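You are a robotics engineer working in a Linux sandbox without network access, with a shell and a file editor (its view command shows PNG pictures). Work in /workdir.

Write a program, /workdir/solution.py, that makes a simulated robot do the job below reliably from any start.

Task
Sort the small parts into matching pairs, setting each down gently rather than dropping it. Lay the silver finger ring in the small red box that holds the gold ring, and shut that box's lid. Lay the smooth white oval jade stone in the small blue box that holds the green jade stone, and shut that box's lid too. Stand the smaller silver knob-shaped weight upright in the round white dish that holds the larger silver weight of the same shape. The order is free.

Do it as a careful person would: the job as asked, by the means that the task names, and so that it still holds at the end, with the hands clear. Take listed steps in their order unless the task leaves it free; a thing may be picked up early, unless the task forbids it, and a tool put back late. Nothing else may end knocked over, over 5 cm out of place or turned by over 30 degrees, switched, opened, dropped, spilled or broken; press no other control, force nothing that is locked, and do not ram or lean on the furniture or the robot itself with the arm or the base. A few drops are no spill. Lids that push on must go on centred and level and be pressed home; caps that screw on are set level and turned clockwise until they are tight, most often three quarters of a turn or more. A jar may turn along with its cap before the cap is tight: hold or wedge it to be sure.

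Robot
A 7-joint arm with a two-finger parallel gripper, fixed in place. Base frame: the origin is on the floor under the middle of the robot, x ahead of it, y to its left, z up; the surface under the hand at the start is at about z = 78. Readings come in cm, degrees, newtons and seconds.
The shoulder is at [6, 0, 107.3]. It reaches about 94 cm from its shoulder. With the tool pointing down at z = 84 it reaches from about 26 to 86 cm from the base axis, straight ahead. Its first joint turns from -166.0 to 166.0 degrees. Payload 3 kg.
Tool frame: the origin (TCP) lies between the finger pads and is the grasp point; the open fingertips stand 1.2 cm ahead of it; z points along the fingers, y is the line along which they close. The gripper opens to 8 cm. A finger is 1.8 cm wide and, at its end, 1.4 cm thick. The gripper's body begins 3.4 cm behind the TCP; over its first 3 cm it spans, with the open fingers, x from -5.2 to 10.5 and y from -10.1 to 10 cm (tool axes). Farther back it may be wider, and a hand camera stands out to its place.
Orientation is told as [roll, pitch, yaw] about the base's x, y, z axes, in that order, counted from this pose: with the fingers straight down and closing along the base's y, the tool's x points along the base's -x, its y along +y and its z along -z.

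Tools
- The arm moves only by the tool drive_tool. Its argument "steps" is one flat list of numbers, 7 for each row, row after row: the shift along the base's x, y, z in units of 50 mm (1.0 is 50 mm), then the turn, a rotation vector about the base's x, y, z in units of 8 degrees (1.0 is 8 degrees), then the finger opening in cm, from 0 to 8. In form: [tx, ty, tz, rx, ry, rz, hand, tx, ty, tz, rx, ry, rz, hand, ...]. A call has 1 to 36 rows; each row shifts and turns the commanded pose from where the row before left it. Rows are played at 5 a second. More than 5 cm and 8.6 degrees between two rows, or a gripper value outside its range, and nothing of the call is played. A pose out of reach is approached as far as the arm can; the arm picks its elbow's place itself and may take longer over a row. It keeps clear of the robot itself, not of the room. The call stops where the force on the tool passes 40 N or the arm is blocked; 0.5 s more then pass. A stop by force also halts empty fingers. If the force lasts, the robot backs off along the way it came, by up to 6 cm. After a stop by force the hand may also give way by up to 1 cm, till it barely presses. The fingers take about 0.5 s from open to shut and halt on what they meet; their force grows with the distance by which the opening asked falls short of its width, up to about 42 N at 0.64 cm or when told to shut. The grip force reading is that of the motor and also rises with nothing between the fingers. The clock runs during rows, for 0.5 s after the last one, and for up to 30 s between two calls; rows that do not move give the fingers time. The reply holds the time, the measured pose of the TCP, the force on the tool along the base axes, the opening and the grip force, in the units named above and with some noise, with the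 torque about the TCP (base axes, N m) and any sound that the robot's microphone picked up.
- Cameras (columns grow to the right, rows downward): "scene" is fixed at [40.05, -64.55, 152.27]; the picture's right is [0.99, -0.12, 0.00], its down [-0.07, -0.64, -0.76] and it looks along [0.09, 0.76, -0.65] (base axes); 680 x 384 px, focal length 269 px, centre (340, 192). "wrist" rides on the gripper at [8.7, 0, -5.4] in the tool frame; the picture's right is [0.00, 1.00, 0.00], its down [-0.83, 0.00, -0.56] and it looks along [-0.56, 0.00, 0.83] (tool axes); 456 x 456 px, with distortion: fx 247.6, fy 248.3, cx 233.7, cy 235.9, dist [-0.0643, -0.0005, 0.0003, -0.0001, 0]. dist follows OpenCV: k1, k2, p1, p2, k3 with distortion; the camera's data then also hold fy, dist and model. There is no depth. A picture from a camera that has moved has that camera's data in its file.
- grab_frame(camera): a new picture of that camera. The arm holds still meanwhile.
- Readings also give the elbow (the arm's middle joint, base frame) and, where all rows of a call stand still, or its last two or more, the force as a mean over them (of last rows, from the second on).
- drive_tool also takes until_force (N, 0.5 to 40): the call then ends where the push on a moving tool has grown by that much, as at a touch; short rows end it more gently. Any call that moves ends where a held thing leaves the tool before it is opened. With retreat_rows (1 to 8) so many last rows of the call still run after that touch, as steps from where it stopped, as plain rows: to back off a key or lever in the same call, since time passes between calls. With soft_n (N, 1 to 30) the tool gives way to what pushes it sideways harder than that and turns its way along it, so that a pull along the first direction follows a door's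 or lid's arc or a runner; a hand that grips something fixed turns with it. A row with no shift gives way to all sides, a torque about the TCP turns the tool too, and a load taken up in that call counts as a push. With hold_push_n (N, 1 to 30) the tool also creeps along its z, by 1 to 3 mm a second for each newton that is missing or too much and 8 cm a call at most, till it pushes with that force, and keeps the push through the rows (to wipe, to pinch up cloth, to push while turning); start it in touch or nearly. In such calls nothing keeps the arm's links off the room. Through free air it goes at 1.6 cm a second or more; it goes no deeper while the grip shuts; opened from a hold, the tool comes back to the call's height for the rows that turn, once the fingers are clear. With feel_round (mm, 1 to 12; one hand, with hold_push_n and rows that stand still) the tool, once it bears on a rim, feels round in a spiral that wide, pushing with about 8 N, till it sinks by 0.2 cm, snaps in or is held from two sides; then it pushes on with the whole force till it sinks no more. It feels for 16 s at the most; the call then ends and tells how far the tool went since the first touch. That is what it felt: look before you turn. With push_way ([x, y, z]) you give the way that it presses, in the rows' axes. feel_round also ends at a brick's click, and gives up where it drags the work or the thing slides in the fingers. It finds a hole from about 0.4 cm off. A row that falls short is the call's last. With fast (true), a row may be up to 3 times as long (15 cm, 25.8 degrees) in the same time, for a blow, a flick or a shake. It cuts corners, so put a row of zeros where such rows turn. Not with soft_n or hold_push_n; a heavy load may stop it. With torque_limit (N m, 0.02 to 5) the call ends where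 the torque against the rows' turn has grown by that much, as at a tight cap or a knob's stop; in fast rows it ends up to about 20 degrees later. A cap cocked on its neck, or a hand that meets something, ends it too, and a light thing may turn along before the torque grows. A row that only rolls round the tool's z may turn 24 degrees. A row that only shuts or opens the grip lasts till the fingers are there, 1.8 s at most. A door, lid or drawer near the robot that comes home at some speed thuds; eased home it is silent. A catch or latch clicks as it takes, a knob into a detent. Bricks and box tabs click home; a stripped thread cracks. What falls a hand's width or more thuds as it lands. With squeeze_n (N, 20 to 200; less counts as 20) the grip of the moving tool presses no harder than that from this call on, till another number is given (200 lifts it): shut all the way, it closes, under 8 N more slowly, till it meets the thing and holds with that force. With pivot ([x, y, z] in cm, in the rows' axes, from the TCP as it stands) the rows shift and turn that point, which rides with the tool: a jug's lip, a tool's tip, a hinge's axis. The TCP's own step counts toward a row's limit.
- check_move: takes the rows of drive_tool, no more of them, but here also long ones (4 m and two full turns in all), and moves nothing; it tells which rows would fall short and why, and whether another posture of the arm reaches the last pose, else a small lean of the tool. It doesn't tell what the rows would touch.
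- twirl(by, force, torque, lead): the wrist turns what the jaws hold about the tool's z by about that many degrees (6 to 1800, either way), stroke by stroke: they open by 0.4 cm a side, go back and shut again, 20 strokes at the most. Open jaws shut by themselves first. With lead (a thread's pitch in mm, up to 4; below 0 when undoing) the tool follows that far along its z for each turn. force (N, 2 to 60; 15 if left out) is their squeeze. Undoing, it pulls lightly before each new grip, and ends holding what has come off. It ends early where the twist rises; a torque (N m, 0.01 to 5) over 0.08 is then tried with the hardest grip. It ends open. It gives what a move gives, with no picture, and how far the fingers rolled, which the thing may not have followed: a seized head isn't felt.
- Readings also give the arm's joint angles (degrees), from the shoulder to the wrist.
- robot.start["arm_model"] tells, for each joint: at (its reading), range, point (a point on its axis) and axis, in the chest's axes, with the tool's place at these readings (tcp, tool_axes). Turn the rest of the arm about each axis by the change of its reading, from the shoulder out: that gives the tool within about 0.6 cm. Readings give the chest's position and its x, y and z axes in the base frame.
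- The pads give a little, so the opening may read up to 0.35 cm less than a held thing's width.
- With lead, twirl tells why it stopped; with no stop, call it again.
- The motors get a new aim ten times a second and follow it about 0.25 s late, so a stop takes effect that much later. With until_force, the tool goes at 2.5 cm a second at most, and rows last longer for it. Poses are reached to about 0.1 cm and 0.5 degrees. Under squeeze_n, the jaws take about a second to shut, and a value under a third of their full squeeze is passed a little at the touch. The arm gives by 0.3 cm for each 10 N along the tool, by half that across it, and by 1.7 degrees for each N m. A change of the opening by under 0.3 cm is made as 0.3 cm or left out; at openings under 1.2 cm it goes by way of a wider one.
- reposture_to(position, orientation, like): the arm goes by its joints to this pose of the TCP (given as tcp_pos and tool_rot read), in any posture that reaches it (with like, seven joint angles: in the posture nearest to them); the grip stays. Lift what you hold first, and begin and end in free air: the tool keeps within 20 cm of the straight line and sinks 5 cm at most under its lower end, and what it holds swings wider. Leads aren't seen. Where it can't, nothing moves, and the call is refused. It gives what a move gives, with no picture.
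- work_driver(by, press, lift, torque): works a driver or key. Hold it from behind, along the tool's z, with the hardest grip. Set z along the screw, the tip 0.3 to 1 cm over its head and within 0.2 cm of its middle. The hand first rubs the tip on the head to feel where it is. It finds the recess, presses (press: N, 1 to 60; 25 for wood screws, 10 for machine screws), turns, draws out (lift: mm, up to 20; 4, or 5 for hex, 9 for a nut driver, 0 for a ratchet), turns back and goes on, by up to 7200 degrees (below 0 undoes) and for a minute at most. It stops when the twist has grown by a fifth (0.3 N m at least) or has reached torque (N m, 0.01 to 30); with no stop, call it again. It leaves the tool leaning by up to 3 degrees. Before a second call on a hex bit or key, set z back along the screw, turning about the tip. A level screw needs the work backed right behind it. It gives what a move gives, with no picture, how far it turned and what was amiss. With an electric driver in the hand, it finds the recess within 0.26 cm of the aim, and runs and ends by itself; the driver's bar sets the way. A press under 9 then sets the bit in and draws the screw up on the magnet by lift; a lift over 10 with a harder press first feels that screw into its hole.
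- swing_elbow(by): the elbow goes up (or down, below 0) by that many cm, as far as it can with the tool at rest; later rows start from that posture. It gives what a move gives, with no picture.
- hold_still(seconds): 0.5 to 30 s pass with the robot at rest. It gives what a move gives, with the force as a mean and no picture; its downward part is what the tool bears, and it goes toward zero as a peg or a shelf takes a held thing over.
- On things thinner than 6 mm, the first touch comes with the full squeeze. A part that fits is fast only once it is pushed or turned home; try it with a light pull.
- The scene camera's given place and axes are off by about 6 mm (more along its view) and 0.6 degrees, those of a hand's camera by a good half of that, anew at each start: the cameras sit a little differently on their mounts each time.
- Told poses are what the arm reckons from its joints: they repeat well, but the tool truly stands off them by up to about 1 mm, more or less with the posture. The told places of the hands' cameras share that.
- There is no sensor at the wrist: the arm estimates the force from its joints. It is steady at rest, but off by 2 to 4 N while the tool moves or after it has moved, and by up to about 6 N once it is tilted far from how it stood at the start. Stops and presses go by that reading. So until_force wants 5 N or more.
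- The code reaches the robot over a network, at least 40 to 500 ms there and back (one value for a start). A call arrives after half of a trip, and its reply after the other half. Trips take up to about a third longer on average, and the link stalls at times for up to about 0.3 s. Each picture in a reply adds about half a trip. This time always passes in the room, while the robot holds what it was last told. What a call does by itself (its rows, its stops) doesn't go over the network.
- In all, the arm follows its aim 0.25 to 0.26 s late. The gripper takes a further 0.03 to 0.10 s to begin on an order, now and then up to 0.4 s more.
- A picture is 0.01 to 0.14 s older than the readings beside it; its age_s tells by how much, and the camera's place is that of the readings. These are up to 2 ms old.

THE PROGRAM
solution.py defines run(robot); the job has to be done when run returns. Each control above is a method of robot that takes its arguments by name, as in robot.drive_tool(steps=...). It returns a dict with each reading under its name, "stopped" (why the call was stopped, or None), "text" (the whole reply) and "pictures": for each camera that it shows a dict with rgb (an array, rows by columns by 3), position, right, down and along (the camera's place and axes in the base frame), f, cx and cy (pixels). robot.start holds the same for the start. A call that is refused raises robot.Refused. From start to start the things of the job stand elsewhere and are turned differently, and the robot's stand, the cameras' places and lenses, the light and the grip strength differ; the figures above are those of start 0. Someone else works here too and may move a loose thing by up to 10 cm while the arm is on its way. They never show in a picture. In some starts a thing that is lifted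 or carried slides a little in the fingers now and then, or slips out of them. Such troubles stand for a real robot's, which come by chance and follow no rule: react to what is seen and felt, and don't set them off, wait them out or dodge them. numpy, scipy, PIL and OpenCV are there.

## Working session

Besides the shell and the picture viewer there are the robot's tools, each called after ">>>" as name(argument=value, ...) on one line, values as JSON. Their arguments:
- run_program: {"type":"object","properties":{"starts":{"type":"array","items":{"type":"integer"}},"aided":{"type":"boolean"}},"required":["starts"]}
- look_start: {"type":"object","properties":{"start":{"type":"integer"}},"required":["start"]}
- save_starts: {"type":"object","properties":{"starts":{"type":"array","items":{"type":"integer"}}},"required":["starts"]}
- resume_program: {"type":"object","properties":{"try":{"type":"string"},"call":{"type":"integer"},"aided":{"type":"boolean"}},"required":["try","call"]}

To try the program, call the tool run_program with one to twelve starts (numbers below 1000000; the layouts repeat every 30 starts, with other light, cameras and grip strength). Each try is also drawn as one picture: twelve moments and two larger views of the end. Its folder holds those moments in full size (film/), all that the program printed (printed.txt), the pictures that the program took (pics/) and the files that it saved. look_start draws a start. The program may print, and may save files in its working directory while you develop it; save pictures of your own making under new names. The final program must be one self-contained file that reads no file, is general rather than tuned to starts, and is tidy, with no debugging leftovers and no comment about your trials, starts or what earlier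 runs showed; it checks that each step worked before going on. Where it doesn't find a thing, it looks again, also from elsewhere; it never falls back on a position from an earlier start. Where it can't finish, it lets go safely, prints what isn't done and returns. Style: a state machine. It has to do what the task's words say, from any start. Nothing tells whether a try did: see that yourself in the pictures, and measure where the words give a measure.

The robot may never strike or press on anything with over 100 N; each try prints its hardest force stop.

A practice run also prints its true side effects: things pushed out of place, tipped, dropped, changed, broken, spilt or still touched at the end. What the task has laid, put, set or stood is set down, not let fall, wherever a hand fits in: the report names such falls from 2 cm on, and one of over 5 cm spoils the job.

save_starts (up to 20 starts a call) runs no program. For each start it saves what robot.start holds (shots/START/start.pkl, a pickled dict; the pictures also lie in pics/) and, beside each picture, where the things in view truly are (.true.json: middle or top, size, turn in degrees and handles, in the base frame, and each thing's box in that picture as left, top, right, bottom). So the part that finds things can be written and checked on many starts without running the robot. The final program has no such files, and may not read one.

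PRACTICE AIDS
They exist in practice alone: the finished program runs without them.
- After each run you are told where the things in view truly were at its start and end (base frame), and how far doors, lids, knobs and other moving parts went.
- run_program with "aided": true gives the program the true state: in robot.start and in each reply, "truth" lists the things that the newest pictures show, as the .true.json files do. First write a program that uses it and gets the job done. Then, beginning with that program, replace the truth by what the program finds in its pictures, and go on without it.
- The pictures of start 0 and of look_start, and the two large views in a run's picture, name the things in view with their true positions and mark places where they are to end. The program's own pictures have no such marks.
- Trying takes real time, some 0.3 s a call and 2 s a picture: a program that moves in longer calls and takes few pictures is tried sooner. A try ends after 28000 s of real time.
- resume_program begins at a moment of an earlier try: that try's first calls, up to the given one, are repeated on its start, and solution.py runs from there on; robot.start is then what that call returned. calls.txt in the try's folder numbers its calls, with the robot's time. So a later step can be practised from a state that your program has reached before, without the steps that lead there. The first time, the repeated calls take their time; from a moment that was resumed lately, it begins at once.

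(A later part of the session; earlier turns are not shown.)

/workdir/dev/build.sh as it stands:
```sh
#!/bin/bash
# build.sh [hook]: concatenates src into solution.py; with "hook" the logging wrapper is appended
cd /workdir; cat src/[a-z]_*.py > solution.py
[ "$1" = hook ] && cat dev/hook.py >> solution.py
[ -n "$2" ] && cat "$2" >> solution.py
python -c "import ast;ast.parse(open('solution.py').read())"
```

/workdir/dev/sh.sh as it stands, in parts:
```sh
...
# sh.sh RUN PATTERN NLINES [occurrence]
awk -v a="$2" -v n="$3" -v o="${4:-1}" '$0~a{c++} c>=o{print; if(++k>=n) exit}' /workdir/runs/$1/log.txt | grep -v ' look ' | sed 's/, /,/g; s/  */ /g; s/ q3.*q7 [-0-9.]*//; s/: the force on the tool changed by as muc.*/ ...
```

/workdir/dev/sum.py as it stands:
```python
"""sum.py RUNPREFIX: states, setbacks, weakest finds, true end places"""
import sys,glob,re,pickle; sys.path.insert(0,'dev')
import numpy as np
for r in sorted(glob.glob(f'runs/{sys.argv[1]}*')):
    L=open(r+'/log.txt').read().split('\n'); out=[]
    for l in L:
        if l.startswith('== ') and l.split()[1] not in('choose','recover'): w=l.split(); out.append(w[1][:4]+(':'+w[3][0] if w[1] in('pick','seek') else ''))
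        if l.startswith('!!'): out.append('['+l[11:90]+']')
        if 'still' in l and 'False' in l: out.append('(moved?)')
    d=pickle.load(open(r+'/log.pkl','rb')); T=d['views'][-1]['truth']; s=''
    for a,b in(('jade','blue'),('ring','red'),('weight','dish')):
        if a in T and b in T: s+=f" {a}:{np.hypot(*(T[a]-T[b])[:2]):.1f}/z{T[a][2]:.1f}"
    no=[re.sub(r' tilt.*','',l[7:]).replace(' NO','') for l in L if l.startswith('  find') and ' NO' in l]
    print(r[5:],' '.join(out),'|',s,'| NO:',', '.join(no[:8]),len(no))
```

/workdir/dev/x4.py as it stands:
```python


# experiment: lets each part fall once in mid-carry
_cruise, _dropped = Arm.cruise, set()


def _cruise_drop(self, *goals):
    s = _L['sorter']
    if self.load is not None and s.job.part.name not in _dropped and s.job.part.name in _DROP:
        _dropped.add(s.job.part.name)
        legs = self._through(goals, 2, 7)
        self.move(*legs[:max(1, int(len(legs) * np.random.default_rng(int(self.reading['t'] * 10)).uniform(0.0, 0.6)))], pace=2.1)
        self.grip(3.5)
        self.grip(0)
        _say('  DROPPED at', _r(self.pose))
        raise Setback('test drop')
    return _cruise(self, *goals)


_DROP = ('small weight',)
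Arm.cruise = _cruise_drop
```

>>> run_program(starts=[2495,2496,2497,2498,2499,2500], aided=true)

```text
start 2495: the program ran to its end; ended at 500 s after 208 calls; force stops 0; side effects: none; picture: runs/052_start2495/film.png
truly, at the start (base frame, cm): ring middle [10.7, 42.1, 78.4], turned 138.0 degrees; stone box middle [16.3, 56.8, 79.3], turned 157.0 degrees; red box lid middle [14.2, 51.9, 84.5], turned to 105.0 degrees (shut 0.0, open 105.0); jade stone middle [25.4, 76.3, 78.9], turned 148.0 degrees; stone box middle [42.0, 54.0, 79.3], turned 0.0 degrees; blue box lid middle [42.0, 59.3, 84.5], turned to 105.0 degrees (shut 0.0, open 105.0); test weight middle [68.2, 55.5, 79.6], turned -40.0 degrees; gel dish top [60.0, 54.0, 78.4], turned 0.0 degrees; jade stone middle [41.0, 54.0, 78.9], turned 0.0 degrees; test weight middle [58.5, 54.0, 80.4], turned 0.0 degrees; desiccant dish middle [60.0, 54.0, 80.0], turned 0.0 degrees
truly, at the end (base frame, cm): stone box middle [16.3, 56.9, 79.3], turned 156.0 degrees; red box lid middle [16.5, 57.3, 81.4], turned to -0.0 degrees (shut 0.0, open 105.0); stone box middle [42.1, 54.1, 79.3], turned 0.0 degrees; blue box lid middle [42.1, 53.6, 81.4], turned to -0.0 degrees (shut 0.0, open 105.0); test weight middle [60.9, 53.6, 80.0], turned 70.0 degrees; gel dish top [60.0, 54.0, 78.4], turned 0.0 degrees; test weight middle [58.5, 54.0, 80.4], turned 0.0 degrees; desiccant dish middle [60.0, 54.0, 80.0], turned 0.0 degrees; diamond tester middle [63.1, 70.5, 79.0], turned 0.0 degrees; rubber stamp middle [77.5, 71.0, 81.9], turned -17.0 degrees; reference mirror middle [50.0, 70.0, 79.0], turned 0.0 degrees; loupe middle [58.1, 77.3, 78.8], turned 12.0 degrees; turquoise stone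 middle [43.0, 71.1, 78.8], turned 101.0 degrees; ink pad middle [90.0, 71.8, 78.8], turned -90.0 degrees; jade bangle middle [62.5, 83.0, 78.6], turned 0.0 degrees; sapphire stone middle [42.5, 76.3, 78.9], turned -71.0 degrees
truly, parts that move: red box lid turns from 0 (shut) to 105 (open) degrees: 105 at the start, -0 to 105 on the way, -0 at the end; blue box lid turns from 0 (shut) to 105 (open) degrees: 105 at the start, -0 to 105 on the way, -0 at the end; focus knob turns from -90 (shut) to 180 (open) degrees: -0.8 at the start, -0.8 to -0.8 on the way, -0.8 at the end; microscope lamp switch turns from -12 (shut) to 12 (open) degrees: -12 at the start, -12 to -12 on the way, -12 at the end; cabinet plus button slides from 0 (shut) to 2 (open) mm: -0 at the start, -0 to -0 on the way, -0 at the end; cabinet minus button slides from 0 (shut) to 2 (open) mm: -0 at the start, -0 to -0 on the way, -0 at the end; cabinet drying button slides from 0 (shut) to 2 (open) mm: -0 at the start, -0 to -0 on the way, -0 at the end; diamond tester power button slides from 0 (shut) to 2 (open) mm: -0 at the start, -0 to -0 on the way, -0 at the end

start 2496: the program ran to its end; ended at 506 s after 221 calls; force stops 0; side effects: none; picture: runs/052_start2496/film.png
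truly, at the start (base frame, cm): ring middle [23.4, 43.2, 78.4], turned 33.0 degrees; stone box middle [22.2, 50.9, 79.3], turned -69.0 degrees; red box lid middle [27.1, 52.8, 84.5], turned to 105.0 degrees (shut 0.0, open 105.0); jade stone middle [30.4, 71.3, 78.9], turned 148.0 degrees; stone box middle [47.0, 49.0, 79.3], turned 0.0 degrees; blue box lid middle [47.0, 54.3, 84.5], turned to 105.0 degrees (shut 0.0, open 105.0); test weight middle [60.9, 60.8, 79.6], turned -73.0 degrees; gel dish top [65.0, 49.0, 78.4], turned 0.0 degrees
truly, at the end (base frame, cm): stone box middle [22.2, 50.9, 79.3], turned -69.0 degrees; red box lid middle [21.7, 50.8, 81.4], turned to -0.0 degrees (shut 0.0, open 105.0); stone box middle [47.1, 49.1, 79.3], turned -1.0 degrees; blue box lid middle [47.1, 48.6, 81.4], turned to -0.0 degrees (shut 0.0, open 105.0); test weight middle [66.2, 49.3, 80.0], turned 12.0 degrees; gel dish top [65.0, 49.0, 78.4], turned 0.0 degrees; test weight middle [63.5, 49.0, 80.4], turned 0.0 degrees; desiccant dish middle [65.0, 49.0, 80.0], turned 0.0 degrees; diamond tester power button middle [63.0, 65.5, 80.1], slid to -0.0 (shut 0.0, open 0.2); reference mirror middle [55.0, 65.0, 79.0], turned 0.0 degrees; diamond tester middle [68.1, 65.5, 79.0], turned 0.0 degrees; turquoise stone middle [48.0, 66.2, 78.8], turned 101.0 degrees; loupe middle [63.1, 72.3, 78.8], turned 12.0 degrees; ruby stone middle [41.4, 65.6, 79.0], turned 54.0 degrees; sapphire stone middle [47.5, 71.3, 78.9], turned -71.0 degrees; rubber stamp middle [82.5, 66.0, 81.9], turned -17.0 degrees
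truly, parts that move: red box lid turns from 0 (shut) to 105 (open) degrees: 105 at the start, -0 to 105 on the way, -0 at the end; blue box lid turns from 0 (shut) to 105 (open) degrees: 105 at the start, -0 to 105 on the way, -0 at the end; microscope lamp switch turns from -12 (shut) to 12 (open) degrees: -12 at the start, -12 to -12 on the way, -12 at the end; focus knob turns from -90 (shut) to 180 (open) degrees: -0.8 at the start, -0.8 to -0.8 on the way, -0.8 at the end; cabinet plus button slides from 0 (shut) to 2 (open) mm: -0 at the start, -0 to -0 on the way, -0 at the end; cabinet minus button slides from 0 (shut) to 2 (open) mm: -0 at the start, -0 to -0 on the way, -0 at the end; cabinet drying button slides from 0 (shut) to 2 (open) mm: -0 at the start, -0 to -0 on the way, -0 at the end; diamond tester power button slides from 0 (shut) to 2 (open) mm: -0 at the start, -0 to -0 on the way, -0 at the end

start 2497: the program ran to its end; ended at 480 s after 183 calls; force stops 0; side effects: none; picture: runs/052_start2497/film.png
truly, at the start (base frame, cm): ring middle [17.8, 50.0, 78.4], turned 95.0 degrees; stone box middle [13.9, 62.3, 79.3], turned 8.0 degrees; red box lid middle [13.1, 67.6, 84.5], turned to 105.0 degrees (shut 0.0, open 105.0); jade stone middle [25.4, 76.3, 78.9], turned 148.0 degrees; stone box middle [42.0, 54.0, 79.3], turned 0.0 degrees; blue box lid middle [42.0, 59.3, 84.5], turned to 105.0 degrees (shut 0.0, open 105.0); test weight middle [55.8, 43.8, 79.6], turned -153.0 degrees; gel dish top [60.0, 54.0, 78.4], turned 0.0 degrees; zoom knob middle [-9.9, 65.9, 111.9], turned to 0.0 degrees (shut 0.0, open 180.0); focus knob middle [-14.8, 63.5, 97.7], turned to -0.8 degrees (shut -90.0, open 180.0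); microscope head middle [-16.1, 70.2, 112.2], slid to -0.0 (shut -0.6, open 1.2); microscope lamp switch middle [-7.8, 59.4, 81.5], turned to -12.0 degrees (shut -12.0, open 12.0); ring middle [12.7, 61.9, 78.8], turned 8.0 degrees; gem microscope middle [-13.7, 75.5, 91.1], turned 0.0 degrees; test ticket middle [17.0, 73.5, 78.0], turned 3.0 degrees; amethyst stone middle [31.5, 70.9, 79.1], turned 7.0 degrees
truly, at the end (base frame, cm): stone box middle [13.9, 62.3, 79.3], turned 9.0 degrees; red box lid middle [14.0, 61.8, 81.4], turned to -0.0 degrees (shut 0.0, open 105.0); stone box middle [42.1, 54.1, 79.3], turned 0.0 degrees; blue box lid middle [42.1, 53.6, 81.4], turned to -0.0 degrees (shut 0.0, open 105.0); test weight middle [61.1, 53.4, 80.0], turned -94.0 degrees; gel dish top [60.0, 54.0, 78.4], turned 0.0 degrees; test weight middle [58.5, 54.0, 80.4], turned 0.0 degrees; desiccant dish middle [60.0, 54.0, 80.0], turned 0.0 degrees; diamond tester power button middle [58.0, 70.5, 80.1], slid to -0.0 (shut 0.0, open 0.2); reference mirror middle [50.0, 70.0, 79.0], turned 0.0 degrees; diamond tester middle [63.1, 70.5, 79.0], turned 0.0 degrees; turquoise stone middle [43.0, 71.1, 78.8], turned 101.0 degrees; loupe middle [58.1, 77.3, 78.8], turned 12.0 degrees; ruby stone middle [36.4, 70.6, 79.0], turned 54.0 degrees; sapphire stone middle [42.5, 76.3, 78.9], turned -71.0 degrees; rubber stamp middle [77.5, 71.0, 81.9], turned -17.0 degrees
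truly, parts that move: red box lid turns from 0 (shut) to 105 (open) degrees: 105 at the start, -0 to 105 on the way, -0 at the end; blue box lid turns from 0 (shut) to 105 (open) degrees: 105 at the start, -0 to 105 on the way, -0 at the end; zoom knob turns from 0 (shut) to 180 (open) degrees: 0 at the start, 0 to 0 on the way, 0 at the end; focus knob turns from -90 (shut) to 180 (open) degrees: -0.8 at the start, -0.8 to -0.8 on the way, -0.8 at the end; microscope head slides from -6 (shut) to 12 (open) mm: -0 at the start, -0 to -0 on the way, -0 at the end; microscope lamp switch turns from -12 (shut) to 12 (open) degrees: -12 at the start, -12 to -12 on the way, -12 at the end; cabinet plus button slides from 0 (shut) to 2 (open) mm: -0 at the start, -0 to -0 on the way, -0 at the end; cabinet minus button slides from 0 (shut) to 2 (open) mm: -0 at the start, -0 to -0 on the way, -0 at the end

start 2498: the program ran to its end; ended at 505 s after 184 calls; force stops 0; side effects: none; picture: runs/052_start2498/film.png
truly, at the start (base frame, cm): ring middle [17.8, 63.1, 78.4], turned 115.0 degrees; stone box middle [12.8, 48.9, 79.3], turned 124.0 degrees; red box lid middle [8.4, 45.9, 84.5], turned to 105.0 degrees (shut 0.0, open 105.0); jade stone middle [25.4, 81.3, 78.9], turned 148.0 degrees; stone box middle [42.0, 59.0, 79.3], turned 0.0 degrees; blue box lid middle [42.0, 64.3, 84.5], turned to 105.0 degrees (shut 0.0, open 105.0); test weight middle [34.8, 59.4, 79.6], turned -72.0 degrees; gel dish top [60.0, 59.0, 78.4], turned 0.0 degrees; ring middle [13.6, 48.0, 78.8], turned 124.0 degrees; zoom knob middle [-9.9, 70.9, 111.9], turned to 0.0 degrees (shut 0.0, open 180.0); focus knob middle [-14.8, 68.5, 97.7], turned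 to -0.8 degrees (shut -90.0, open 180.0); microscope head middle [-16.1, 75.2, 112.2], slid to -0.0 (shut -0.6, open 1.2)
truly, at the end (base frame, cm): stone box middle [12.9, 48.9, 79.3], turned 123.0 degrees; red box lid middle [13.3, 49.2, 81.4], turned to -0.0 degrees (shut 0.0, open 105.0); stone box middle [42.1, 59.1, 79.3], turned 0.0 degrees; blue box lid middle [42.1, 58.5, 81.4], turned to -0.0 degrees (shut 0.0, open 105.0); test weight middle [61.2, 58.6, 80.0], turned -47.0 degrees; gel dish top [60.0, 59.0, 78.4], turned 0.0 degrees; test weight middle [58.5, 59.0, 80.4], turned 0.0 degrees; desiccant dish middle [60.0, 59.0, 80.0], turned 0.0 degrees; diamond tester power button middle [58.0, 75.5, 80.1], slid to -0.0 (shut 0.0, open 0.2); reference mirror middle [50.0, 75.0, 79.0], turned 0.0 degrees; diamond tester middle [63.1, 75.5, 79.0], turned 0.0 degrees; turquoise stone middle [43.0, 76.2, 78.8], turned 101.0 degrees; loupe middle [58.1, 82.3, 78.8], turned 12.0 degrees; ruby stone middle [36.4, 75.6, 79.0], turned 54.0 degrees; sapphire stone middle [42.5, 81.3, 78.9], turned -71.0 degrees; rubber stamp middle [77.5, 76.0, 81.9], turned -17.0 degrees
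truly, parts that move: red box lid turns from 0 (shut) to 105 (open) degrees: 105 at the start, -0 to 105 on the way, -0 at the end; blue box lid turns from 0 (shut) to 105 (open) degrees: 105 at the start, -0 to 105 on the way, -0 at the end; zoom knob turns from 0 (shut) to 180 (open) degrees: 0 at the start, 0 to 0 on the way, 0 at the end; focus knob turns from -90 (shut) to 180 (open) degrees: -0.8 at the start, -0.8 to -0.8 on the way, -0.8 at the end; microscope head slides from -6 (shut) to 12 (open) mm: -0 at the start, -0 to -0 on the way, -0 at the end; microscope lamp switch turns from -12 (shut) to 12 (open) degrees: -12 at the start, -12 to -12 on the way, -12 at the end; cabinet plus button slides from 0 (shut) to 2 (open) mm: -0 at the start, -0 to -0 on the way, -0 at the end; cabinet minus button slides from 0 (shut) to 2 (open) mm: -0 at the start, -0 to -0 on the way, -0 at the end

start 2499: the program ran to its end; ended at 450 s after 189 calls; force stops 0; side effects: none; picture: runs/052_start2499/film.png
truly, at the start (base frame, cm): ring middle [38.6, 54.8, 78.4], turned 57.0 degrees; stone box middle [20.3, 55.7, 79.3], turned -179.0 degrees; red box lid middle [20.4, 50.4, 84.5], turned to 105.0 degrees (shut 0.0, open 105.0); jade stone middle [30.4, 76.3, 78.9], turned 148.0 degrees; stone box middle [47.0, 54.0, 79.3], turned 0.0 degrees; blue box lid middle [47.0, 59.3, 84.5], turned to 105.0 degrees (shut 0.0, open 105.0); test weight middle [60.1, 62.5, 79.6], turned 157.0 degrees; gel dish top [65.0, 54.0, 78.4], turned 0.0 degrees; jade stone middle [46.0, 54.0, 78.9], turned 0.0 degrees; test weight middle [63.5, 54.0, 80.4], turned 0.0 degrees; desiccant dish middle [65.0, 54.0, 80.0], turned 0.0 degrees
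truly, at the end (base frame, cm): stone box middle [20.2, 55.8, 79.3], turned -180.0 degrees; red box lid middle [20.2, 56.3, 81.4], turned to -0.0 degrees (shut 0.0, open 105.0); stone box middle [47.1, 54.2, 79.3], turned 0.0 degrees; blue box lid middle [47.1, 53.7, 81.4], turned to -0.0 degrees (shut 0.0, open 105.0); test weight middle [66.3, 53.8, 80.0], turned 149.0 degrees; gel dish top [65.0, 54.0, 78.4], turned 0.0 degrees; test weight middle [63.5, 54.0, 80.4], turned 0.0 degrees; desiccant dish middle [65.0, 54.0, 80.0], turned 0.0 degrees; diamond tester power button middle [63.0, 70.5, 80.1], slid to -0.0 (shut 0.0, open 0.2); reference mirror middle [55.0, 70.0, 79.0], turned 0.0 degrees; diamond tester middle [68.1, 70.5, 79.0], turned 0.0 degrees; turquoise stone middle [48.0, 71.1, 78.8], turned 101.0 degrees; loupe middle [63.1, 77.3, 78.8], turned 12.0 degrees; ruby stone middle [41.4, 70.6, 79.0], turned 54.0 degrees; sapphire stone middle [47.5, 76.3, 78.9], turned -71.0 degrees; rubber stamp middle [82.5, 71.0, 81.9], turned -17.0 degrees
truly, parts that move: red box lid turns from 0 (shut) to 105 (open) degrees: 105 at the start, -0 to 105 on the way, -0 at the end; blue box lid turns from 0 (shut) to 105 (open) degrees: 105 at the start, -0 to 105 on the way, -0 at the end; focus knob turns from -90 (shut) to 180 (open) degrees: -0.8 at the start, -0.8 to -0.8 on the way, -0.8 at the end; microscope head slides from -6 (shut) to 12 (open) mm: -0 at the start, -0 to -0 on the way, -0 at the end; microscope lamp switch turns from -12 (shut) to 12 (open) degrees: -12 at the start, -12 to -12 on the way, -12 at the end; cabinet plus button slides from 0 (shut) to 2 (open) mm: -0 at the start, -0 to -0 on the way, -0 at the end; cabinet minus button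 slides from 0 (shut) to 2 (open) mm: -0 at the start, -0 to -0 on the way, -0 at the end; cabinet drying button slides from 0 (shut) to 2 (open) mm: -0 at the start, -0 to -0 on the way, -0 at the end

start 2500: the program ran to its end; ended at 423 s after 181 calls; force stops 0; side effects: none; picture: runs/052_start2500/film.png
truly, at the start (base frame, cm): ring middle [51.9, 56.6, 78.4], turned 4.0 degrees; stone box middle [15.4, 56.9, 79.3], turned 107.0 degrees; red box lid middle [10.3, 55.4, 84.5], turned to 105.0 degrees (shut 0.0, open 105.0); jade stone middle [25.4, 76.3, 78.9], turned 148.0 degrees; stone box middle [42.0, 54.0, 79.3], turned 0.0 degrees; blue box lid middle [42.0, 59.3, 84.5], turned to 105.0 degrees (shut 0.0, open 105.0); test weight middle [28.7, 46.0, 79.6], turned 99.0 degrees; gel dish top [60.0, 54.0, 78.4], turned 0.0 degrees; focus knob middle [-14.8, 63.5, 97.7], turned to -0.8 degrees (shut -90.0, open 180.0); zoom knob middle [-9.9, 65.9, 111.9], turned to 0.0 degrees (shut 0.0, open 180.0); microscope lamp switch middle [-7.8, 59.4, 81.5], turned to -12.0 degrees (shut -12.0, open 12.0); microscope head middle [-16.1, 70.2, 112.2], slid to -0.0 (shut -0.6, open 1.2); gem microscope middle [-13.7, 75.5, 91.1], turned 0.0 degrees; ring middle [16.0, 55.8, 78.8], turned 107.0 degrees
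truly, at the end (base frame, cm): red box lid middle [16.0, 57.3, 81.4], turned to -0.0 degrees (shut 0.0, open 105.0); stone box middle [42.0, 54.0, 79.3], turned 0.0 degrees; blue box lid middle [42.0, 53.5, 81.4], turned to 0.0 degrees (shut 0.0, open 105.0); test weight middle [60.9, 53.0, 80.0], turned 144.0 degrees; gel dish top [60.0, 54.0, 78.4], turned 0.0 degrees; microscope lamp switch middle [-7.8, 59.4, 81.5], turned to -12.0 degrees (shut -12.0, open 12.0); focus knob middle [-14.8, 63.5, 97.7], turned to -0.8 degrees (shut -90.0, open 180.0); zoom knob middle [-9.9, 65.9, 111.9], turned to 0.0 degrees (shut 0.0, open 180.0); test ticket middle [17.0, 73.5, 78.0], turned 3.0 degrees; gem microscope middle [-13.7, 75.5, 91.1], turned 0.0 degrees; amethyst stone middle [31.5, 71.0, 79.1], turned 7.0 degrees; microscope head middle [-16.1, 70.2, 112.2], slid to -0.0 (shut -0.6, open 1.2); citrine stone middle [30.7, 75.8, 79.0], turned -165.0 degrees; sorting tray middle [34.0, 73.5, 78.6], turned 0.0 degrees; ruby stone middle [36.4, 70.6, 79.0], turned 54.0 degrees; quartz stone middle [37.4, 75.7, 79.0], turned -118.0 degrees
truly, parts that move: red box lid turns from 0 (shut) to 105 (open) degrees: 105 at the start, -0 to 105 on the way, -0 at the end; blue box lid turns from 0 (shut) to 105 (open) degrees: 105 at the start, 0 to 105 on the way, 0 at the end; focus knob turns from -90 (shut) to 180 (open) degrees: -0.8 at the start, -0.8 to -0.8 on the way, -0.8 at the end; zoom knob turns from 0 (shut) to 180 (open) degrees: 0 at the start, 0 to 0 on the way, 0 at the end; microscope lamp switch turns from -12 (shut) to 12 (open) degrees: -12 at the start, -12 to -12 on the way, -12 at the end; microscope head slides from -6 (shut) to 12 (open) mm: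 -0 at the start, -0 to -0 on the way, -0 at the end; cabinet plus button slides from 0 (shut) to 2 (open) mm: -0 at the start, -0 to -0 on the way, -0 at the end; cabinet minus button slides from 0 (shut) to 2 (open) mm: -0 at the start, -0 to -0 on the way, -0 at the end
```

```bash
cd /workdir && python dev/sum.py 052; grep -c "leant\|thud" runs/052*/log.txt | tr '\n' ' '
```

```text
052_start2495 surv reac pick:r plac veri shut reac slid reac pick:j plac veri shut reac pick:w plac veri fini |  jade:1.2/z78.2 ring:1.7/z78.3 weight:1.0/z78.4 | NO: large weight 0.14 1
052_start2496 surv reac slid reac pick:j plac veri shut reac pick:r plac veri shut reac (moved?) pick:w plac veri fini |  jade:1.0/z78.2 ring:1.4/z78.4 weight:1.2/z78.4 | NO: small weight 0.01 1
052_start2497 surv reac pick:r plac veri shut reac slid reac pick:j plac veri shut reac pick:w plac veri fini |  jade:1.5/z78.4 ring:1.3/z78.2 weight:1.3/z78.4 | NO:  0
052_start2498 surv reac pick:r plac veri shut reac slid reac pick:j plac veri shut reac pick:w plac veri fini |  jade:1.3/z78.3 ring:1.5/z78.1 weight:1.3/z78.4 | NO:  0
052_start2499 surv reac slid reac pick:j plac veri shut reac pick:r plac veri shut reac pick:w plac veri fini |  jade:0.8/z78.3 ring:1.8/z78.4 weight:1.3/z78.4 | NO:  0
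052_start2500 surv reac slid reac pick:j plac veri shut reac pick:w plac veri reac pick:r plac veri shut fini |  jade:0.9/z78.2 ring:1.4/z78.2 weight:1.3/z78.4 | NO:  0
runs/052_start2495/log.txt:0 runs/052_start2496/log.txt:0 runs/052_start2497/log.txt:0 runs/052_start2498/log.txt:0 runs/052_start2499/log.txt:0 runs/052_start2500/log.txt:0 
```

```bash
cd /workdir && ls runs | tail -3 && diff -rq src dev/src_051 && echo same && grep -c "development hook" solution.py
```

```text
052_start2498
052_start2499
052_start2500
same
1
```

>>> run_program(starts=[2501,2503,2505,2506,2507,2508], aided=true)

```text
start 2501: the program ran to its end; ended at 435 s after 190 calls; force stops 0; side effects: none; picture: runs/053_start2501/film.png
truly, at the start (base frame, cm): ring middle [26.2, 42.1, 78.4], turned -134.0 degrees; stone box middle [32.6, 60.4, 79.3], turned 66.0 degrees; red box lid middle [27.7, 62.5, 84.5], turned to 105.0 degrees (shut 0.0, open 105.0); jade stone middle [25.4, 76.3, 78.9], turned 148.0 degrees; stone box middle [42.0, 54.0, 79.3], turned 0.0 degrees; blue box lid middle [42.0, 59.3, 84.5], turned to 105.0 degrees (shut 0.0, open 105.0); test weight middle [68.9, 46.1, 79.6], turned -152.0 degrees; gel dish top [60.0, 54.0, 78.4], turned 0.0 degrees
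truly, at the end (base frame, cm): stone box middle [32.6, 60.5, 79.3], turned 66.0 degrees; red box lid middle [33.1, 60.3, 81.4], turned to -0.0 degrees (shut 0.0, open 105.0); stone box middle [42.1, 54.1, 79.3], turned 0.0 degrees; blue box lid middle [42.1, 53.6, 81.4], turned to -0.0 degrees (shut 0.0, open 105.0); test weight middle [61.1, 53.5, 80.0], turned -143.0 degrees; gel dish top [60.0, 54.0, 78.4], turned 0.0 degrees; test weight middle [58.5, 54.0, 80.4], turned 0.0 degrees; desiccant dish middle [60.0, 54.0, 80.0], turned 0.0 degrees; diamond tester power button middle [58.0, 70.5, 80.1], slid to -0.0 (shut 0.0, open 0.2); reference mirror middle [50.0, 70.0, 79.0], turned 0.0 degrees; diamond tester middle [63.1, 70.5, 79.0], turned 0.0 degrees; turquoise stone middle [43.0, 71.2, 78.8], turned 101.0 degrees; loupe middle [58.1, 77.3, 78.8], turned 12.0 degrees; ruby stone middle [36.4, 70.6, 79.0], turned 54.0 degrees; sapphire stone middle [42.5, 76.3, 78.9], turned -71.0 degrees; rubber stamp middle [77.5, 71.0, 81.9], turned -17.0 degrees
truly, parts that move: red box lid turns from 0 (shut) to 105 (open) degrees: 105 at the start, -0 to 105 on the way, -0 at the end; blue box lid turns from 0 (shut) to 105 (open) degrees: 105 at the start, -0 to 105 on the way, -0 at the end; microscope lamp switch turns from -12 (shut) to 12 (open) degrees: -12 at the start, -12 to -12 on the way, -12 at the end; focus knob turns from -90 (shut) to 180 (open) degrees: -0.8 at the start, -0.8 to -0.8 on the way, -0.8 at the end; cabinet plus button slides from 0 (shut) to 2 (open) mm: -0 at the start, -0 to -0 on the way, -0 at the end; cabinet minus button slides from 0 (shut) to 2 (open) mm: -0 at the start, -0 to -0 on the way, -0 at the end; cabinet drying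 button slides from 0 (shut) to 2 (open) mm: -0 at the start, -0 to -0 on the way, -0 at the end; diamond tester power button slides from 0 (shut) to 2 (open) mm: -0 at the start, -0 to -0 on the way, -0 at the end

start 2503: the program ran to its end; ended at 478 s after 209 calls; force stops 0; side effects: none; picture: runs/053_start2503/film.png
truly, at the start (base frame, cm): ring middle [45.3, 41.9, 78.4], turned 13.0 degrees; stone box middle [31.1, 57.0, 79.3], turned 74.0 degrees; red box lid middle [26.0, 58.4, 84.5], turned to 105.0 degrees (shut 0.0, open 105.0); jade stone middle [25.4, 76.3, 78.9], turned 148.0 degrees; stone box middle [42.0, 54.0, 79.3], turned 0.0 degrees; blue box lid middle [42.0, 59.3, 84.5], turned to 105.0 degrees (shut 0.0, open 105.0); test weight middle [71.0, 54.9, 79.6], turned -45.0 degrees; gel dish top [60.0, 54.0, 78.4], turned 0.0 degrees; jade stone middle [41.0, 54.0, 78.9], turned 0.0 degrees; ring middle [31.0, 55.8, 78.8], turned 74.0 degrees; test weight middle [58.5, 54.0, 80.4], turned 0.0 degrees; desiccant dish middle [60.0, 54.0, 80.0], turned 0.0 degrees
truly, at the end (base frame, cm): stone box middle [31.1, 57.1, 79.3], turned 74.0 degrees; red box lid middle [31.6, 56.9, 81.4], turned to 0.0 degrees (shut 0.0, open 105.0); stone box middle [42.0, 54.1, 79.3], turned 0.0 degrees; blue box lid middle [42.0, 53.6, 81.4], turned to -0.0 degrees (shut 0.0, open 105.0); test weight middle [61.2, 53.4, 80.0], turned 67.0 degrees; gel dish top [60.0, 54.0, 78.4], turned 0.0 degrees; test weight middle [58.5, 54.0, 80.4], turned 0.0 degrees; desiccant dish middle [60.0, 54.0, 80.0], turned 0.0 degrees; diamond tester middle [63.1, 70.5, 79.0], turned 0.0 degrees; rubber stamp middle [77.5, 71.0, 81.9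], turned -17.0 degrees; reference mirror middle [50.0, 70.0, 79.0], turned 0.0 degrees; loupe middle [58.1, 77.3, 78.8], turned 12.0 degrees; turquoise stone middle [43.0, 71.1, 78.8], turned 101.0 degrees; ink pad middle [90.0, 71.8, 78.8], turned -90.0 degrees; jade bangle middle [62.5, 83.0, 78.6], turned 0.0 degrees; ruby stone middle [36.4, 70.6, 79.0], turned 54.0 degrees
truly, parts that move: red box lid turns from 0 (shut) to 105 (open) degrees: 105 at the start, 0 to 105 on the way, 0 at the end; blue box lid turns from 0 (shut) to 105 (open) degrees: 105 at the start, -0 to 105 on the way, -0 at the end; zoom knob turns from 0 (shut) to 180 (open) degrees: 0 at the start, 0 to 0 on the way, 0 at the end; focus knob turns from -90 (shut) to 180 (open) degrees: -0.8 at the start, -0.8 to -0.8 on the way, -0.8 at the end; microscope lamp switch turns from -12 (shut) to 12 (open) degrees: -12 at the start, -12 to -12 on the way, -12 at the end; microscope head slides from -6 (shut) to 12 (open) mm: -0 at the start, -0 to -0 on the way, -0 at the end; cabinet plus button slides from 0 (shut) to 2 (open) mm: -0 at the start, -0 to -0 on the way, -0 at the end; cabinet minus button slides from 0 (shut) to 2 (open) mm: -0 at the start, -0 to -0 on the way, -0 at the end
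place: the white jade has slipped out

start 2505: the program ran to its end; ended at 441 s after 186 calls; force stops 0; side effects: none; picture: runs/053_start2505/film.png
truly, at the start (base frame, cm): ring middle [28.7, 60.2, 78.4], turned -159.0 degrees; stone box middle [13.5, 49.5, 79.3], turned -171.0 degrees; red box lid middle [14.3, 44.3, 84.5], turned to 105.0 degrees (shut 0.0, open 105.0); jade stone middle [20.4, 81.3, 78.9], turned 148.0 degrees; stone box middle [37.0, 59.0, 79.3], turned 0.0 degrees; blue box lid middle [37.0, 64.3, 84.5], turned to 105.0 degrees (shut 0.0, open 105.0); test weight middle [47.5, 67.3, 79.6], turned -146.0 degrees; gel dish top [55.0, 59.0, 78.4], turned 0.0 degrees; ring middle [14.7, 49.9, 78.8], turned -171.0 degrees; jade stone middle [36.0, 59.0, 78.9], turned 0.0 degrees; amethyst stone middle [26.5, 75.9, 79.1], turned 7.0 degrees; ruby stone middle [31.4, 75.6, 79.0], turned 54.0 degrees; test weight middle [53.5, 59.0, 80.4], turned 0.0 degrees; sorting tray middle [29.0, 78.5, 78.6], turned 0.0 degrees
truly, at the end (base frame, cm): stone box middle [13.4, 49.5, 79.3], turned -171.0 degrees; red box lid middle [13.3, 50.0, 81.4], turned to -0.0 degrees (shut 0.0, open 105.0); stone box middle [37.0, 59.1, 79.3], turned 0.0 degrees; blue box lid middle [37.0, 58.6, 81.4], turned to -0.0 degrees (shut 0.0, open 105.0); test weight middle [56.0, 59.4, 80.0], turned -109.0 degrees; gel dish top [55.0, 59.0, 78.4], turned 0.0 degrees; test weight middle [53.5, 59.0, 80.4], turned 0.0 degrees; desiccant dish middle [55.0, 59.0, 80.0], turned 0.0 degrees; diamond tester power button middle [53.0, 75.5, 80.1], slid to -0.0 (shut 0.0, open 0.2); reference mirror middle [45.0, 75.0, 79.0], turned 0.0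 degrees; diamond tester middle [58.1, 75.5, 79.0], turned 0.0 degrees; turquoise stone middle [38.0, 76.2, 78.8], turned 101.0 degrees; loupe middle [53.1, 82.3, 78.8], turned 12.0 degrees; ruby stone middle [31.4, 75.6, 79.0], turned 54.0 degrees; sapphire stone middle [37.5, 81.3, 78.9], turned -71.0 degrees; quartz stone middle [32.4, 80.7, 79.0], turned -118.0 degrees
truly, parts that move: red box lid turns from 0 (shut) to 105 (open) degrees: 105 at the start, -0 to 105 on the way, -0 at the end; blue box lid turns from 0 (shut) to 105 (open) degrees: 105 at the start, -0 to 105 on the way, -0 at the end; zoom knob turns from 0 (shut) to 180 (open) degrees: 0 at the start, 0 to 0 on the way, 0 at the end; focus knob turns from -90 (shut) to 180 (open) degrees: -0.8 at the start, -0.8 to -0.8 on the way, -0.8 at the end; microscope lamp switch turns from -12 (shut) to 12 (open) degrees: -12 at the start, -12 to -12 on the way, -12 at the end; microscope head slides from -6 (shut) to 12 (open) mm: -0 at the start, -0 to -0 on the way, -0 at the end; cabinet plus button slides from 0 (shut) to 2 (open) mm: -0 at the start, -0 to -0 on the way, -0 at the end; diamond tester power button slides from 0 (shut) to 2 (open) mm: -0 at the start, -0 to -0 on the way, -0 at the end

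start 2506: the program ran to its end; ended at 498 s after 210 calls; force stops 0; side effects: none; picture: runs/053_start2506/film.png
truly, at the start (base frame, cm): ring middle [44.4, 17.6, 78.4], turned 142.0 degrees; stone box middle [38.0, 29.5, 79.3], turned 37.0 degrees; red box lid middle [34.8, 33.7, 84.5], turned to 105.0 degrees (shut 0.0, open 105.0); jade stone middle [64.9, 36.0, 78.9], turned 103.0 degrees; stone box middle [60.8, 8.5, 79.3], turned -45.0 degrees; blue box lid middle [64.6, 12.3, 84.5], turned to 105.0 degrees (shut 0.0, open 105.0); test weight middle [73.1, -16.7, 79.6], turned 114.0 degrees; gel dish top [73.5, -4.2, 78.4], turned -45.0 degrees; ring middle [37.1, 28.6, 78.8], turned 37.0 degrees; jade stone middle [60.1, 9.2, 78.9], turned -45.0 degrees; amethyst stone middle [65.3, 27.9, 79.1], turned -38.0 degrees; ruby stone middle [68.6, 24.2, 79.0], turned 9.0 degrees; test ticket middle [56.9, 40.0, 78.0], turned -42.0 degrees; sorting tray middle [68.9, 28.0, 78.6], turned -45.0 degrees; citrine stone middle [68.2, 31.9, 79.0], turned 150.0 degrees; turquoise stone middle [73.6, 19.9, 78.8], turned 56.0 degrees
truly, at the end (base frame, cm): stone box middle [38.0, 29.6, 79.3], turned 37.0 degrees; red box lid middle [38.3, 29.2, 81.4], turned to -0.0 degrees (shut 0.0, open 105.0); stone box middle [60.9, 8.5, 79.3], turned -45.0 degrees; blue box lid middle [60.5, 8.2, 81.4], turned to -0.0 degrees (shut 0.0, open 105.0); test weight middle [74.5, -4.3, 80.0], turned 34.0 degrees; gel dish top [73.6, -4.2, 78.4], turned -45.0 degrees; test weight middle [72.5, -3.2, 80.4], turned -45.0 degrees; desiccant dish middle [73.6, -4.2, 80.0], turned -45.0 degrees; diamond tester middle [87.4, 5.3, 79.0], turned -45.0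 degrees; diamond tester power button middle [83.8, 8.9, 80.1], slid to -0.0 (shut 0.0, open 0.2); rubber stamp middle [97.9, -4.6, 81.9], turned -62.0 degrees; reference mirror middle [77.8, 14.2, 79.0], turned -45.0 degrees; loupe middle [88.7, 13.7, 78.8], turned -33.0 degrees; jade bangle middle [95.8, 14.5, 78.6], turned -45.0 degrees; ink pad middle [107.3, -12.8, 78.8], turned -135.0 degrees; jade bangle middle [90.6, 22.8, 78.6], turned -45.0 degrees
truly, parts that move: red box lid turns from 0 (shut) to 105 (open) degrees: 105 at the start, -0 to 105 on the way, -0 at the end; blue box lid turns from 0 (shut) to 105 (open) degrees: 105 at the start, -0 to 105 on the way, -0 at the end; focus knob turns from -90 (shut) to 180 (open) degrees: -0.8 at the start, -0.8 to -0.8 on the way, -0.8 at the end; microscope head slides from -6 (shut) to 12 (open) mm: -0 at the start, -0 to -0 on the way, -0 at the end; microscope lamp switch turns from -12 (shut) to 12 (open) degrees: -12 at the start, -12 to -12 on the way, -12 at the end; zoom knob turns from 0 (shut) to 180 (open) degrees: 0 at the start, 0 to 0 on the way, 0 at the end; cabinet plus button slides from 0 (shut) to 2 (open) mm: -0 at the start, -0 to -0 on the way, -0 at the end; cabinet drying button slides from 0 (shut) to 2 (open) mm: -0 at the start, -0 to -0 on the way, -0 at the end

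start 2507: the program ran to its end; ended at 510 s after 207 calls; force stops 0; side effects: none; picture: runs/053_start2507/film.png
truly, at the start (base frame, cm): ring middle [34.8, 61.3, 78.4], turned 10.0 degrees; stone box middle [2.3, 44.8, 79.3], turned -160.0 degrees; red box lid middle [4.1, 39.8, 84.5], turned to 105.0 degrees (shut 0.0, open 105.0); jade stone middle [20.4, 76.3, 78.9], turned 148.0 degrees; stone box middle [37.0, 54.0, 79.3], turned 0.0 degrees; blue box lid middle [37.0, 59.3, 84.5], turned to 105.0 degrees (shut 0.0, open 105.0); test weight middle [45.8, 49.5, 79.6], turned 1.0 degrees; gel dish top [55.0, 54.0, 78.4], turned 0.0 degrees; jade stone middle [36.0, 54.0, 78.9], turned 0.0 degrees; test weight middle [53.5, 54.0, 80.4], turned 0.0 degrees; desiccant dish middle [55.0, 54.0, 80.0], turned 0.0 degrees
truly, at the end (base frame, cm): stone box middle [2.3, 44.9, 79.3], turned -160.0 degrees; red box lid middle [2.1, 45.3, 81.4], turned to -0.0 degrees (shut 0.0, open 105.0); stone box middle [37.1, 54.1, 79.3], turned 0.0 degrees; blue box lid middle [37.1, 53.6, 81.4], turned to -0.0 degrees (shut 0.0, open 105.0); test weight middle [56.2, 54.9, 80.0], turned -9.0 degrees; gel dish top [55.0, 54.0, 78.4], turned 0.0 degrees; test weight middle [53.5, 54.0, 80.4], turned 0.0 degrees; desiccant dish middle [55.0, 54.0, 80.0], turned 0.0 degrees; diamond tester power button middle [53.0, 70.5, 80.1], slid to -0.0 (shut 0.0, open 0.2); reference mirror middle [45.0, 70.0, 79.0], turned 0.0 degrees; diamond tester middle [58.1, 70.5, 79.0], turned 0.0 degrees; turquoise stone middle [38.0, 71.1, 78.8], turned 101.0 degrees; loupe middle [53.1, 77.3, 78.8], turned 12.0 degrees; ruby stone middle [31.4, 70.6, 79.0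], turned 54.0 degrees; sapphire stone middle [37.5, 76.3, 78.9], turned -71.0 degrees; rubber stamp middle [72.5, 71.0, 81.9], turned -17.0 degrees
truly, parts that move: red box lid turns from 0 (shut) to 105 (open) degrees: 105 at the start, -0 to 105 on the way, -0 at the end; blue box lid turns from 0 (shut) to 105 (open) degrees: 105 at the start, -0 to 105 on the way, -0 at the end; focus knob turns from -90 (shut) to 180 (open) degrees: -0.8 at the start, -0.8 to -0.8 on the way, -0.8 at the end; microscope lamp switch turns from -12 (shut) to 12 (open) degrees: -12 at the start, -12 to -12 on the way, -12 at the end; diamond tester power button slides from 0 (shut) to 2 (open) mm: -0 at the start, -0 to -0 on the way, -0 at the end

start 2508: the program ran to its end; ended at 465 s after 189 calls; force stops 0; side effects: none; picture: runs/053_start2508/film.png
truly, at the start (base frame, cm): ring middle [9.9, 46.2, 78.4], turned -14.0 degrees; stone box middle [18.8, 61.8, 79.3], turned -24.0 degrees; red box lid middle [21.0, 66.6, 84.5], turned to 105.0 degrees (shut 0.0, open 105.0); jade stone middle [25.4, 76.3, 78.9], turned 148.0 degrees; stone box middle [42.0, 54.0, 79.3], turned 0.0 degrees; blue box lid middle [42.0, 59.3, 84.5], turned to 105.0 degrees (shut 0.0, open 105.0); test weight middle [73.1, 52.2, 79.6], turned -74.0 degrees; gel dish top [60.0, 54.0, 78.4], turned 0.0 degrees; jade stone middle [41.0, 54.0, 78.9], turned 0.0 degrees; ring middle [17.6, 62.1, 78.8], turned -24.0 degrees; amethyst stone middle [31.5, 70.9, 79.1], turned 7.0 degrees; ruby stone middle [36.4, 70.6, 79.0], turned 54.0 degrees; test weight middle [58.5, 54.0, 80.4], turned 0.0 degrees; turquoise stone middle [43.0, 71.2, 78.8], turned 101.0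 degrees; sorting tray middle [34.0, 73.5, 78.6], turned 0.0 degrees; desiccant dish middle [60.0, 54.0, 80.0], turned 0.0 degrees
truly, at the end (base frame, cm): stone box middle [18.9, 61.9, 79.3], turned -25.0 degrees; red box lid middle [18.7, 61.4, 81.4], turned to -0.0 degrees (shut 0.0, open 105.0); stone box middle [42.1, 54.0, 79.3], turned 0.0 degrees; blue box lid middle [42.1, 53.5, 81.4], turned to -0.0 degrees (shut 0.0, open 105.0); test weight middle [61.2, 54.2, 80.0], turned -95.0 degrees; gel dish top [60.0, 54.0, 78.4], turned 0.0 degrees; test weight middle [58.5, 54.0, 80.4], turned 0.0 degrees; desiccant dish middle [60.0, 54.0, 80.0], turned 0.0 degrees; diamond tester power button middle [58.0, 70.5, 80.1], slid to -0.0 (shut 0.0, open 0.2); reference mirror middle [50.0, 70.0, 79.0], turned 0.0 degrees; diamond tester middle [63.1, 70.5, 79.0], turned 0.0 degrees; turquoise stone middle [43.0, 71.1, 78.8], turned 101.0 degrees; loupe middle [58.1, 77.3, 78.8], turned 12.0 degrees; ruby stone middle [36.4, 70.6, 79.0], turned 54.0 degrees; sapphire stone middle [42.5, 76.3, 78.9], turned -71.0 degrees; quartz stone middle [37.4, 75.7, 79.0], turned -118.0 degrees
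truly, parts that move: red box lid turns from 0 (shut) to 105 (open) degrees: 105 at the start, -0 to 105 on the way, -0 at the end; blue box lid turns from 0 (shut) to 105 (open) degrees: 105 at the start, -0 to 105 on the way, -0 at the end; focus knob turns from -90 (shut) to 180 (open) degrees: -0.8 at the start, -0.8 to -0.8 on the way, -0.8 at the end; microscope head slides from -6 (shut) to 12 (open) mm: -0 at the start, -0 to -0 on the way, -0 at the end; microscope lamp switch turns from -12 (shut) to 12 (open) degrees: -12 at the start, -12 to -12 on the way, -12 at the end; zoom knob turns from 0 (shut) to 180 (open) degrees: 0 at the start, 0 to 0 on the way, 0 at the end; cabinet plus button slides from 0 (shut) to 2 (open) mm: -0 at the start, -0 to -0 on the way, -0 at the end; cabinet minus button slides from 0 (shut) to 2 (open) mm: -0 at the start, -0 to -0 on the way, -0 at the end
```

```bash
cd /workdir; python dev/sum.py 053; grep -c "leant\|thud" runs/053*/log.txt | cut -d: -f2 | tr '\n' ' '; echo; awk '/^== pick white/{f=1} f{print; if(++k>75) exit}' runs/053_start2503/log.txt | grep -v " look " | sed 's/, /,/g; s/  */ /g; s/ q3.*q7 [-0-9.]*//' | cut -c1-135 | awk '/== shut/{exit} {print}'
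```

```text
053_start2501 surv reac slid reac pick:j plac veri shut reac pick:r plac veri shut reac pick:w plac veri fini |  jade:1.8/z78.4 ring:1.8/z78.3 weight:1.2/z78.4 | NO:  0
053_start2503 surv reac slid reac pick:j plac [place the white jade has slipped out] veri shut reac pick:r plac veri shut reac pick:w plac veri fini |  jade:0.7/z78.2 ring:1.7/z78.4 weight:1.3/z78.4 | NO: white jade 0.07, white jade 0.09, large weight 0.12 3
053_start2505 surv reac slid reac pick:j plac veri shut reac pick:r plac veri shut reac pick:w plac veri fini |  jade:1.7/z78.4 ring:1.6/z78.4 weight:1.1/z78.4 | NO:  0
053_start2506 surv reac pick:r plac veri shut reac slid reac pick:j plac veri shut reac pick:w plac veri fini |  jade:1.2/z78.3 ring:1.8/z78.3 weight:0.9/z78.4 | NO:  0
053_start2507 surv reac slid reac pick:j plac veri shut reac pick:r plac veri shut reac pick:w plac veri fini |  jade:1.1/z78.3 ring:1.8/z78.3 weight:1.5/z78.4 | NO: large weight 0.15, silver ring 0.07, silver ring 0.08, silver ring 0.06 4
053_start2508 surv reac pick:r plac veri shut reac slid reac pick:j plac veri shut reac pick:w plac veri fini |  jade:0.9/z78.2 ring:1.5/z78.2 weight:1.2/z78.4 | NO:  0
0 0 0 0 0 0 
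== pick white jade cpu 99
 #80 t211 call 4 [25.79,74.78,81.64] [-0.2,-10.1,143.1] F [-1.0,-1.3,-0.5] w 3.67 0.1 
 #81 t215 call 18 6 [25.8,74.79,79.72] [-0.1,-10.1,143.0] F [-0.1,-1.0,1.5] w 3.67 0.7 stopped in row 17: the force on the tool changed
 #82 t216 call 1 [25.81,74.71,79.83] [0.2,-9.8,143.4] F [-0.6,0.0,-0.2] w 3.67 0.0 
 #83 t217 call 2 [25.8,74.73,79.76] [0.1,-9.8,143.3] F [-0.4,-0.1,-0.2] w 1.76 18.2 
 #84 t218 call 3 [25.82,74.75,81.75] [0.1,-9.8,143.3] F [-0.9,-0.1,-0.2] w 1.76 17.8 
 #85 t220 call 6 [25.82,74.72,92.98] [0.2,-9.8,143.3] F [-0.6,0.9,-0.7] w 1.76 18.2 
== place white jade cpu 99
 plan 7.21 [42.28,52.44,80.74,89.06,10.0] 0.0
 #86 t223 call 7 [35.6,67.3,93.07] [0.1,-9.9,143.4] F [-1.7,-0.6,-0.7] w 1.74 17.4 
 #87 t225 call 7 [45.55,59.79,93.03] [0.1,-9.9,143.4] F [-0.8,0.1,1.4] w 1.74 16.7 
 #88 t227 call 8 [45.59,59.77,93.01] [0.1,-10.0,89.1] F [-0.1,0.6,-0.6] w 1.74 17.8 
 #89 t229 call 5 [42.27,52.49,93.03] [0.1,-10.1,89.2] F [-1.0,0.6,0.5] w 1.74 18.0 
 inhand [-0.21,-0.02,-0.01] tilt 3
 find blue box OK 0.68 tilt 105 [42.04,53.92,78.0,0.0] next - err [0.04,-0.08,0.0,0.0]
 find green jade OK 0.84 tilt 0 [41.0,53.78,78.4,7.5] next - err [-0.0,-0.22,0.0,7.5]
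 plan 6.98 [42.04,52.6,80.88,90.0,10.0] 0.0
 #91 t230 call 1 [42.04,52.58,93.0] [0.1,-10.0,89.7] F [-0.7,0.4,0.1] w 1.74 17.3 
 #92 t234 call 15 8 [42.05,52.63,85.97] [0.1,-10.1,89.7] F [-1.6,-0.4,0.1] w 1.74 17.4 
 inhand [-0.17,-0.06,-0.01] tilt 3
 still blue box True 0.32 [-0.03,0.0]
 #94 t239 call 21 6 [42.09,52.65,80.99] [0.0,-10.2,90.2] F [-1.5,-0.3,1.0] w 0.0 0.1 stopped in row 21: the held thing left the tool; t
!! SETBACK place the white jade has slipped out
== recover white jade cpu 101
 #95 t240 call 3 [42.07,52.66,83.01] [0.0,-10.1,90.2] F [-1.3,0.8,-2.1] w 0.0 0.2 
 #96 t242 call 6 [42.03,52.62,93.07] [0.0,-10.1,90.2] F [-1.1,0.0,0.3] w 0.0 0.1 
 #97 t244 call 2 [42.04,52.63,93.07] [0.0,-10.1,90.2] F [-1.0,-0.1,0.1] w 7.97 0.1 
 #98 t245 call 2 [42.09,58.29,92.97] [0.2,0.2,90.0] F [-0.9,0.1,0.3] w 7.97 0.1 
 #100 t246 call 1 [42.2,58.29,92.97] [0.2,0.0,90.1] F [-1.0,0.9,0.0] w 7.97 0.1 
 #101 t249 call 10 [42.72,54.96,92.99] [0.1,0.0,22.2] F [-0.9,0.7,-0.2] w 7.97 0.1 
 #102 t252 call 10 [43.32,51.53,93.01] [0.4,0.0,-44.8] F [0.5,0.7,0.4] w 7.97 0.0 
 find white jade NO 0.07 tilt 0 [53.7,51.64,78.2,-62.81] next 0.04 err [11.3,-1.96,0.0,34.19]
 #104 t257 call 13 [42.54,51.52,92.97] [0.0,-0.2,45.1] F [0.3,0.9,0.1] w 7.97 0.0 
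 #105 t260 call 13 [41.75,51.55,93.0] [-0.1,0.1,135.2] F [-0.3,0.8,0.0] w 7.97 0.1 
 #106 t263 call 13 [41.02,51.53,93.02] [-0.1,0.2,-135.0] F [-0.4,0.7,0.5] w 7.97 0.0 
 #107 t264 call 0 [41.03,51.53,93.01] [-0.1,0.2,-135.2] F [-0.4,0.8,0.5] w 7.97 0.1 
 find white jade NO 0.09 tilt 0 [29.77,43.65,78.2,-20.62] next 0.08 err [-12.63,-9.95,0.0,76.38]
== verify white jade cpu 107
 #109 t269 call 2 [38.08,49.96,92.95] [-0.1,0.3,-135.3] F [0.4,0.7,-0.3] w 7.97 0.1 
 #110 t270 call 0 [38.09,49.97,92.93] [-0.1,0.2,-135.2] F [0.2,0.6,-0.4] w 7.97 0.0 
 find blue box OK 0.7 tilt 105 [41.98,53.92,78.0,0.0] next - err [-0.02,-0.08,0.0,0.0]
 find green jade OK 0.38 tilt 0 [40.42,54.16,78.4,31.88] next - err [-0.28,-0.04,0.0,30.88]
 find white jade OK 0.52 tilt 0 [42.22,53.48,78.4,-96.56] next - err [-0.18,-0.12,0.2,0.44]
== choose white jade cpu 108
```

```bash
cd /workdir && dev/build.sh hook dev/x4.py && echo built
```

```text
built
```

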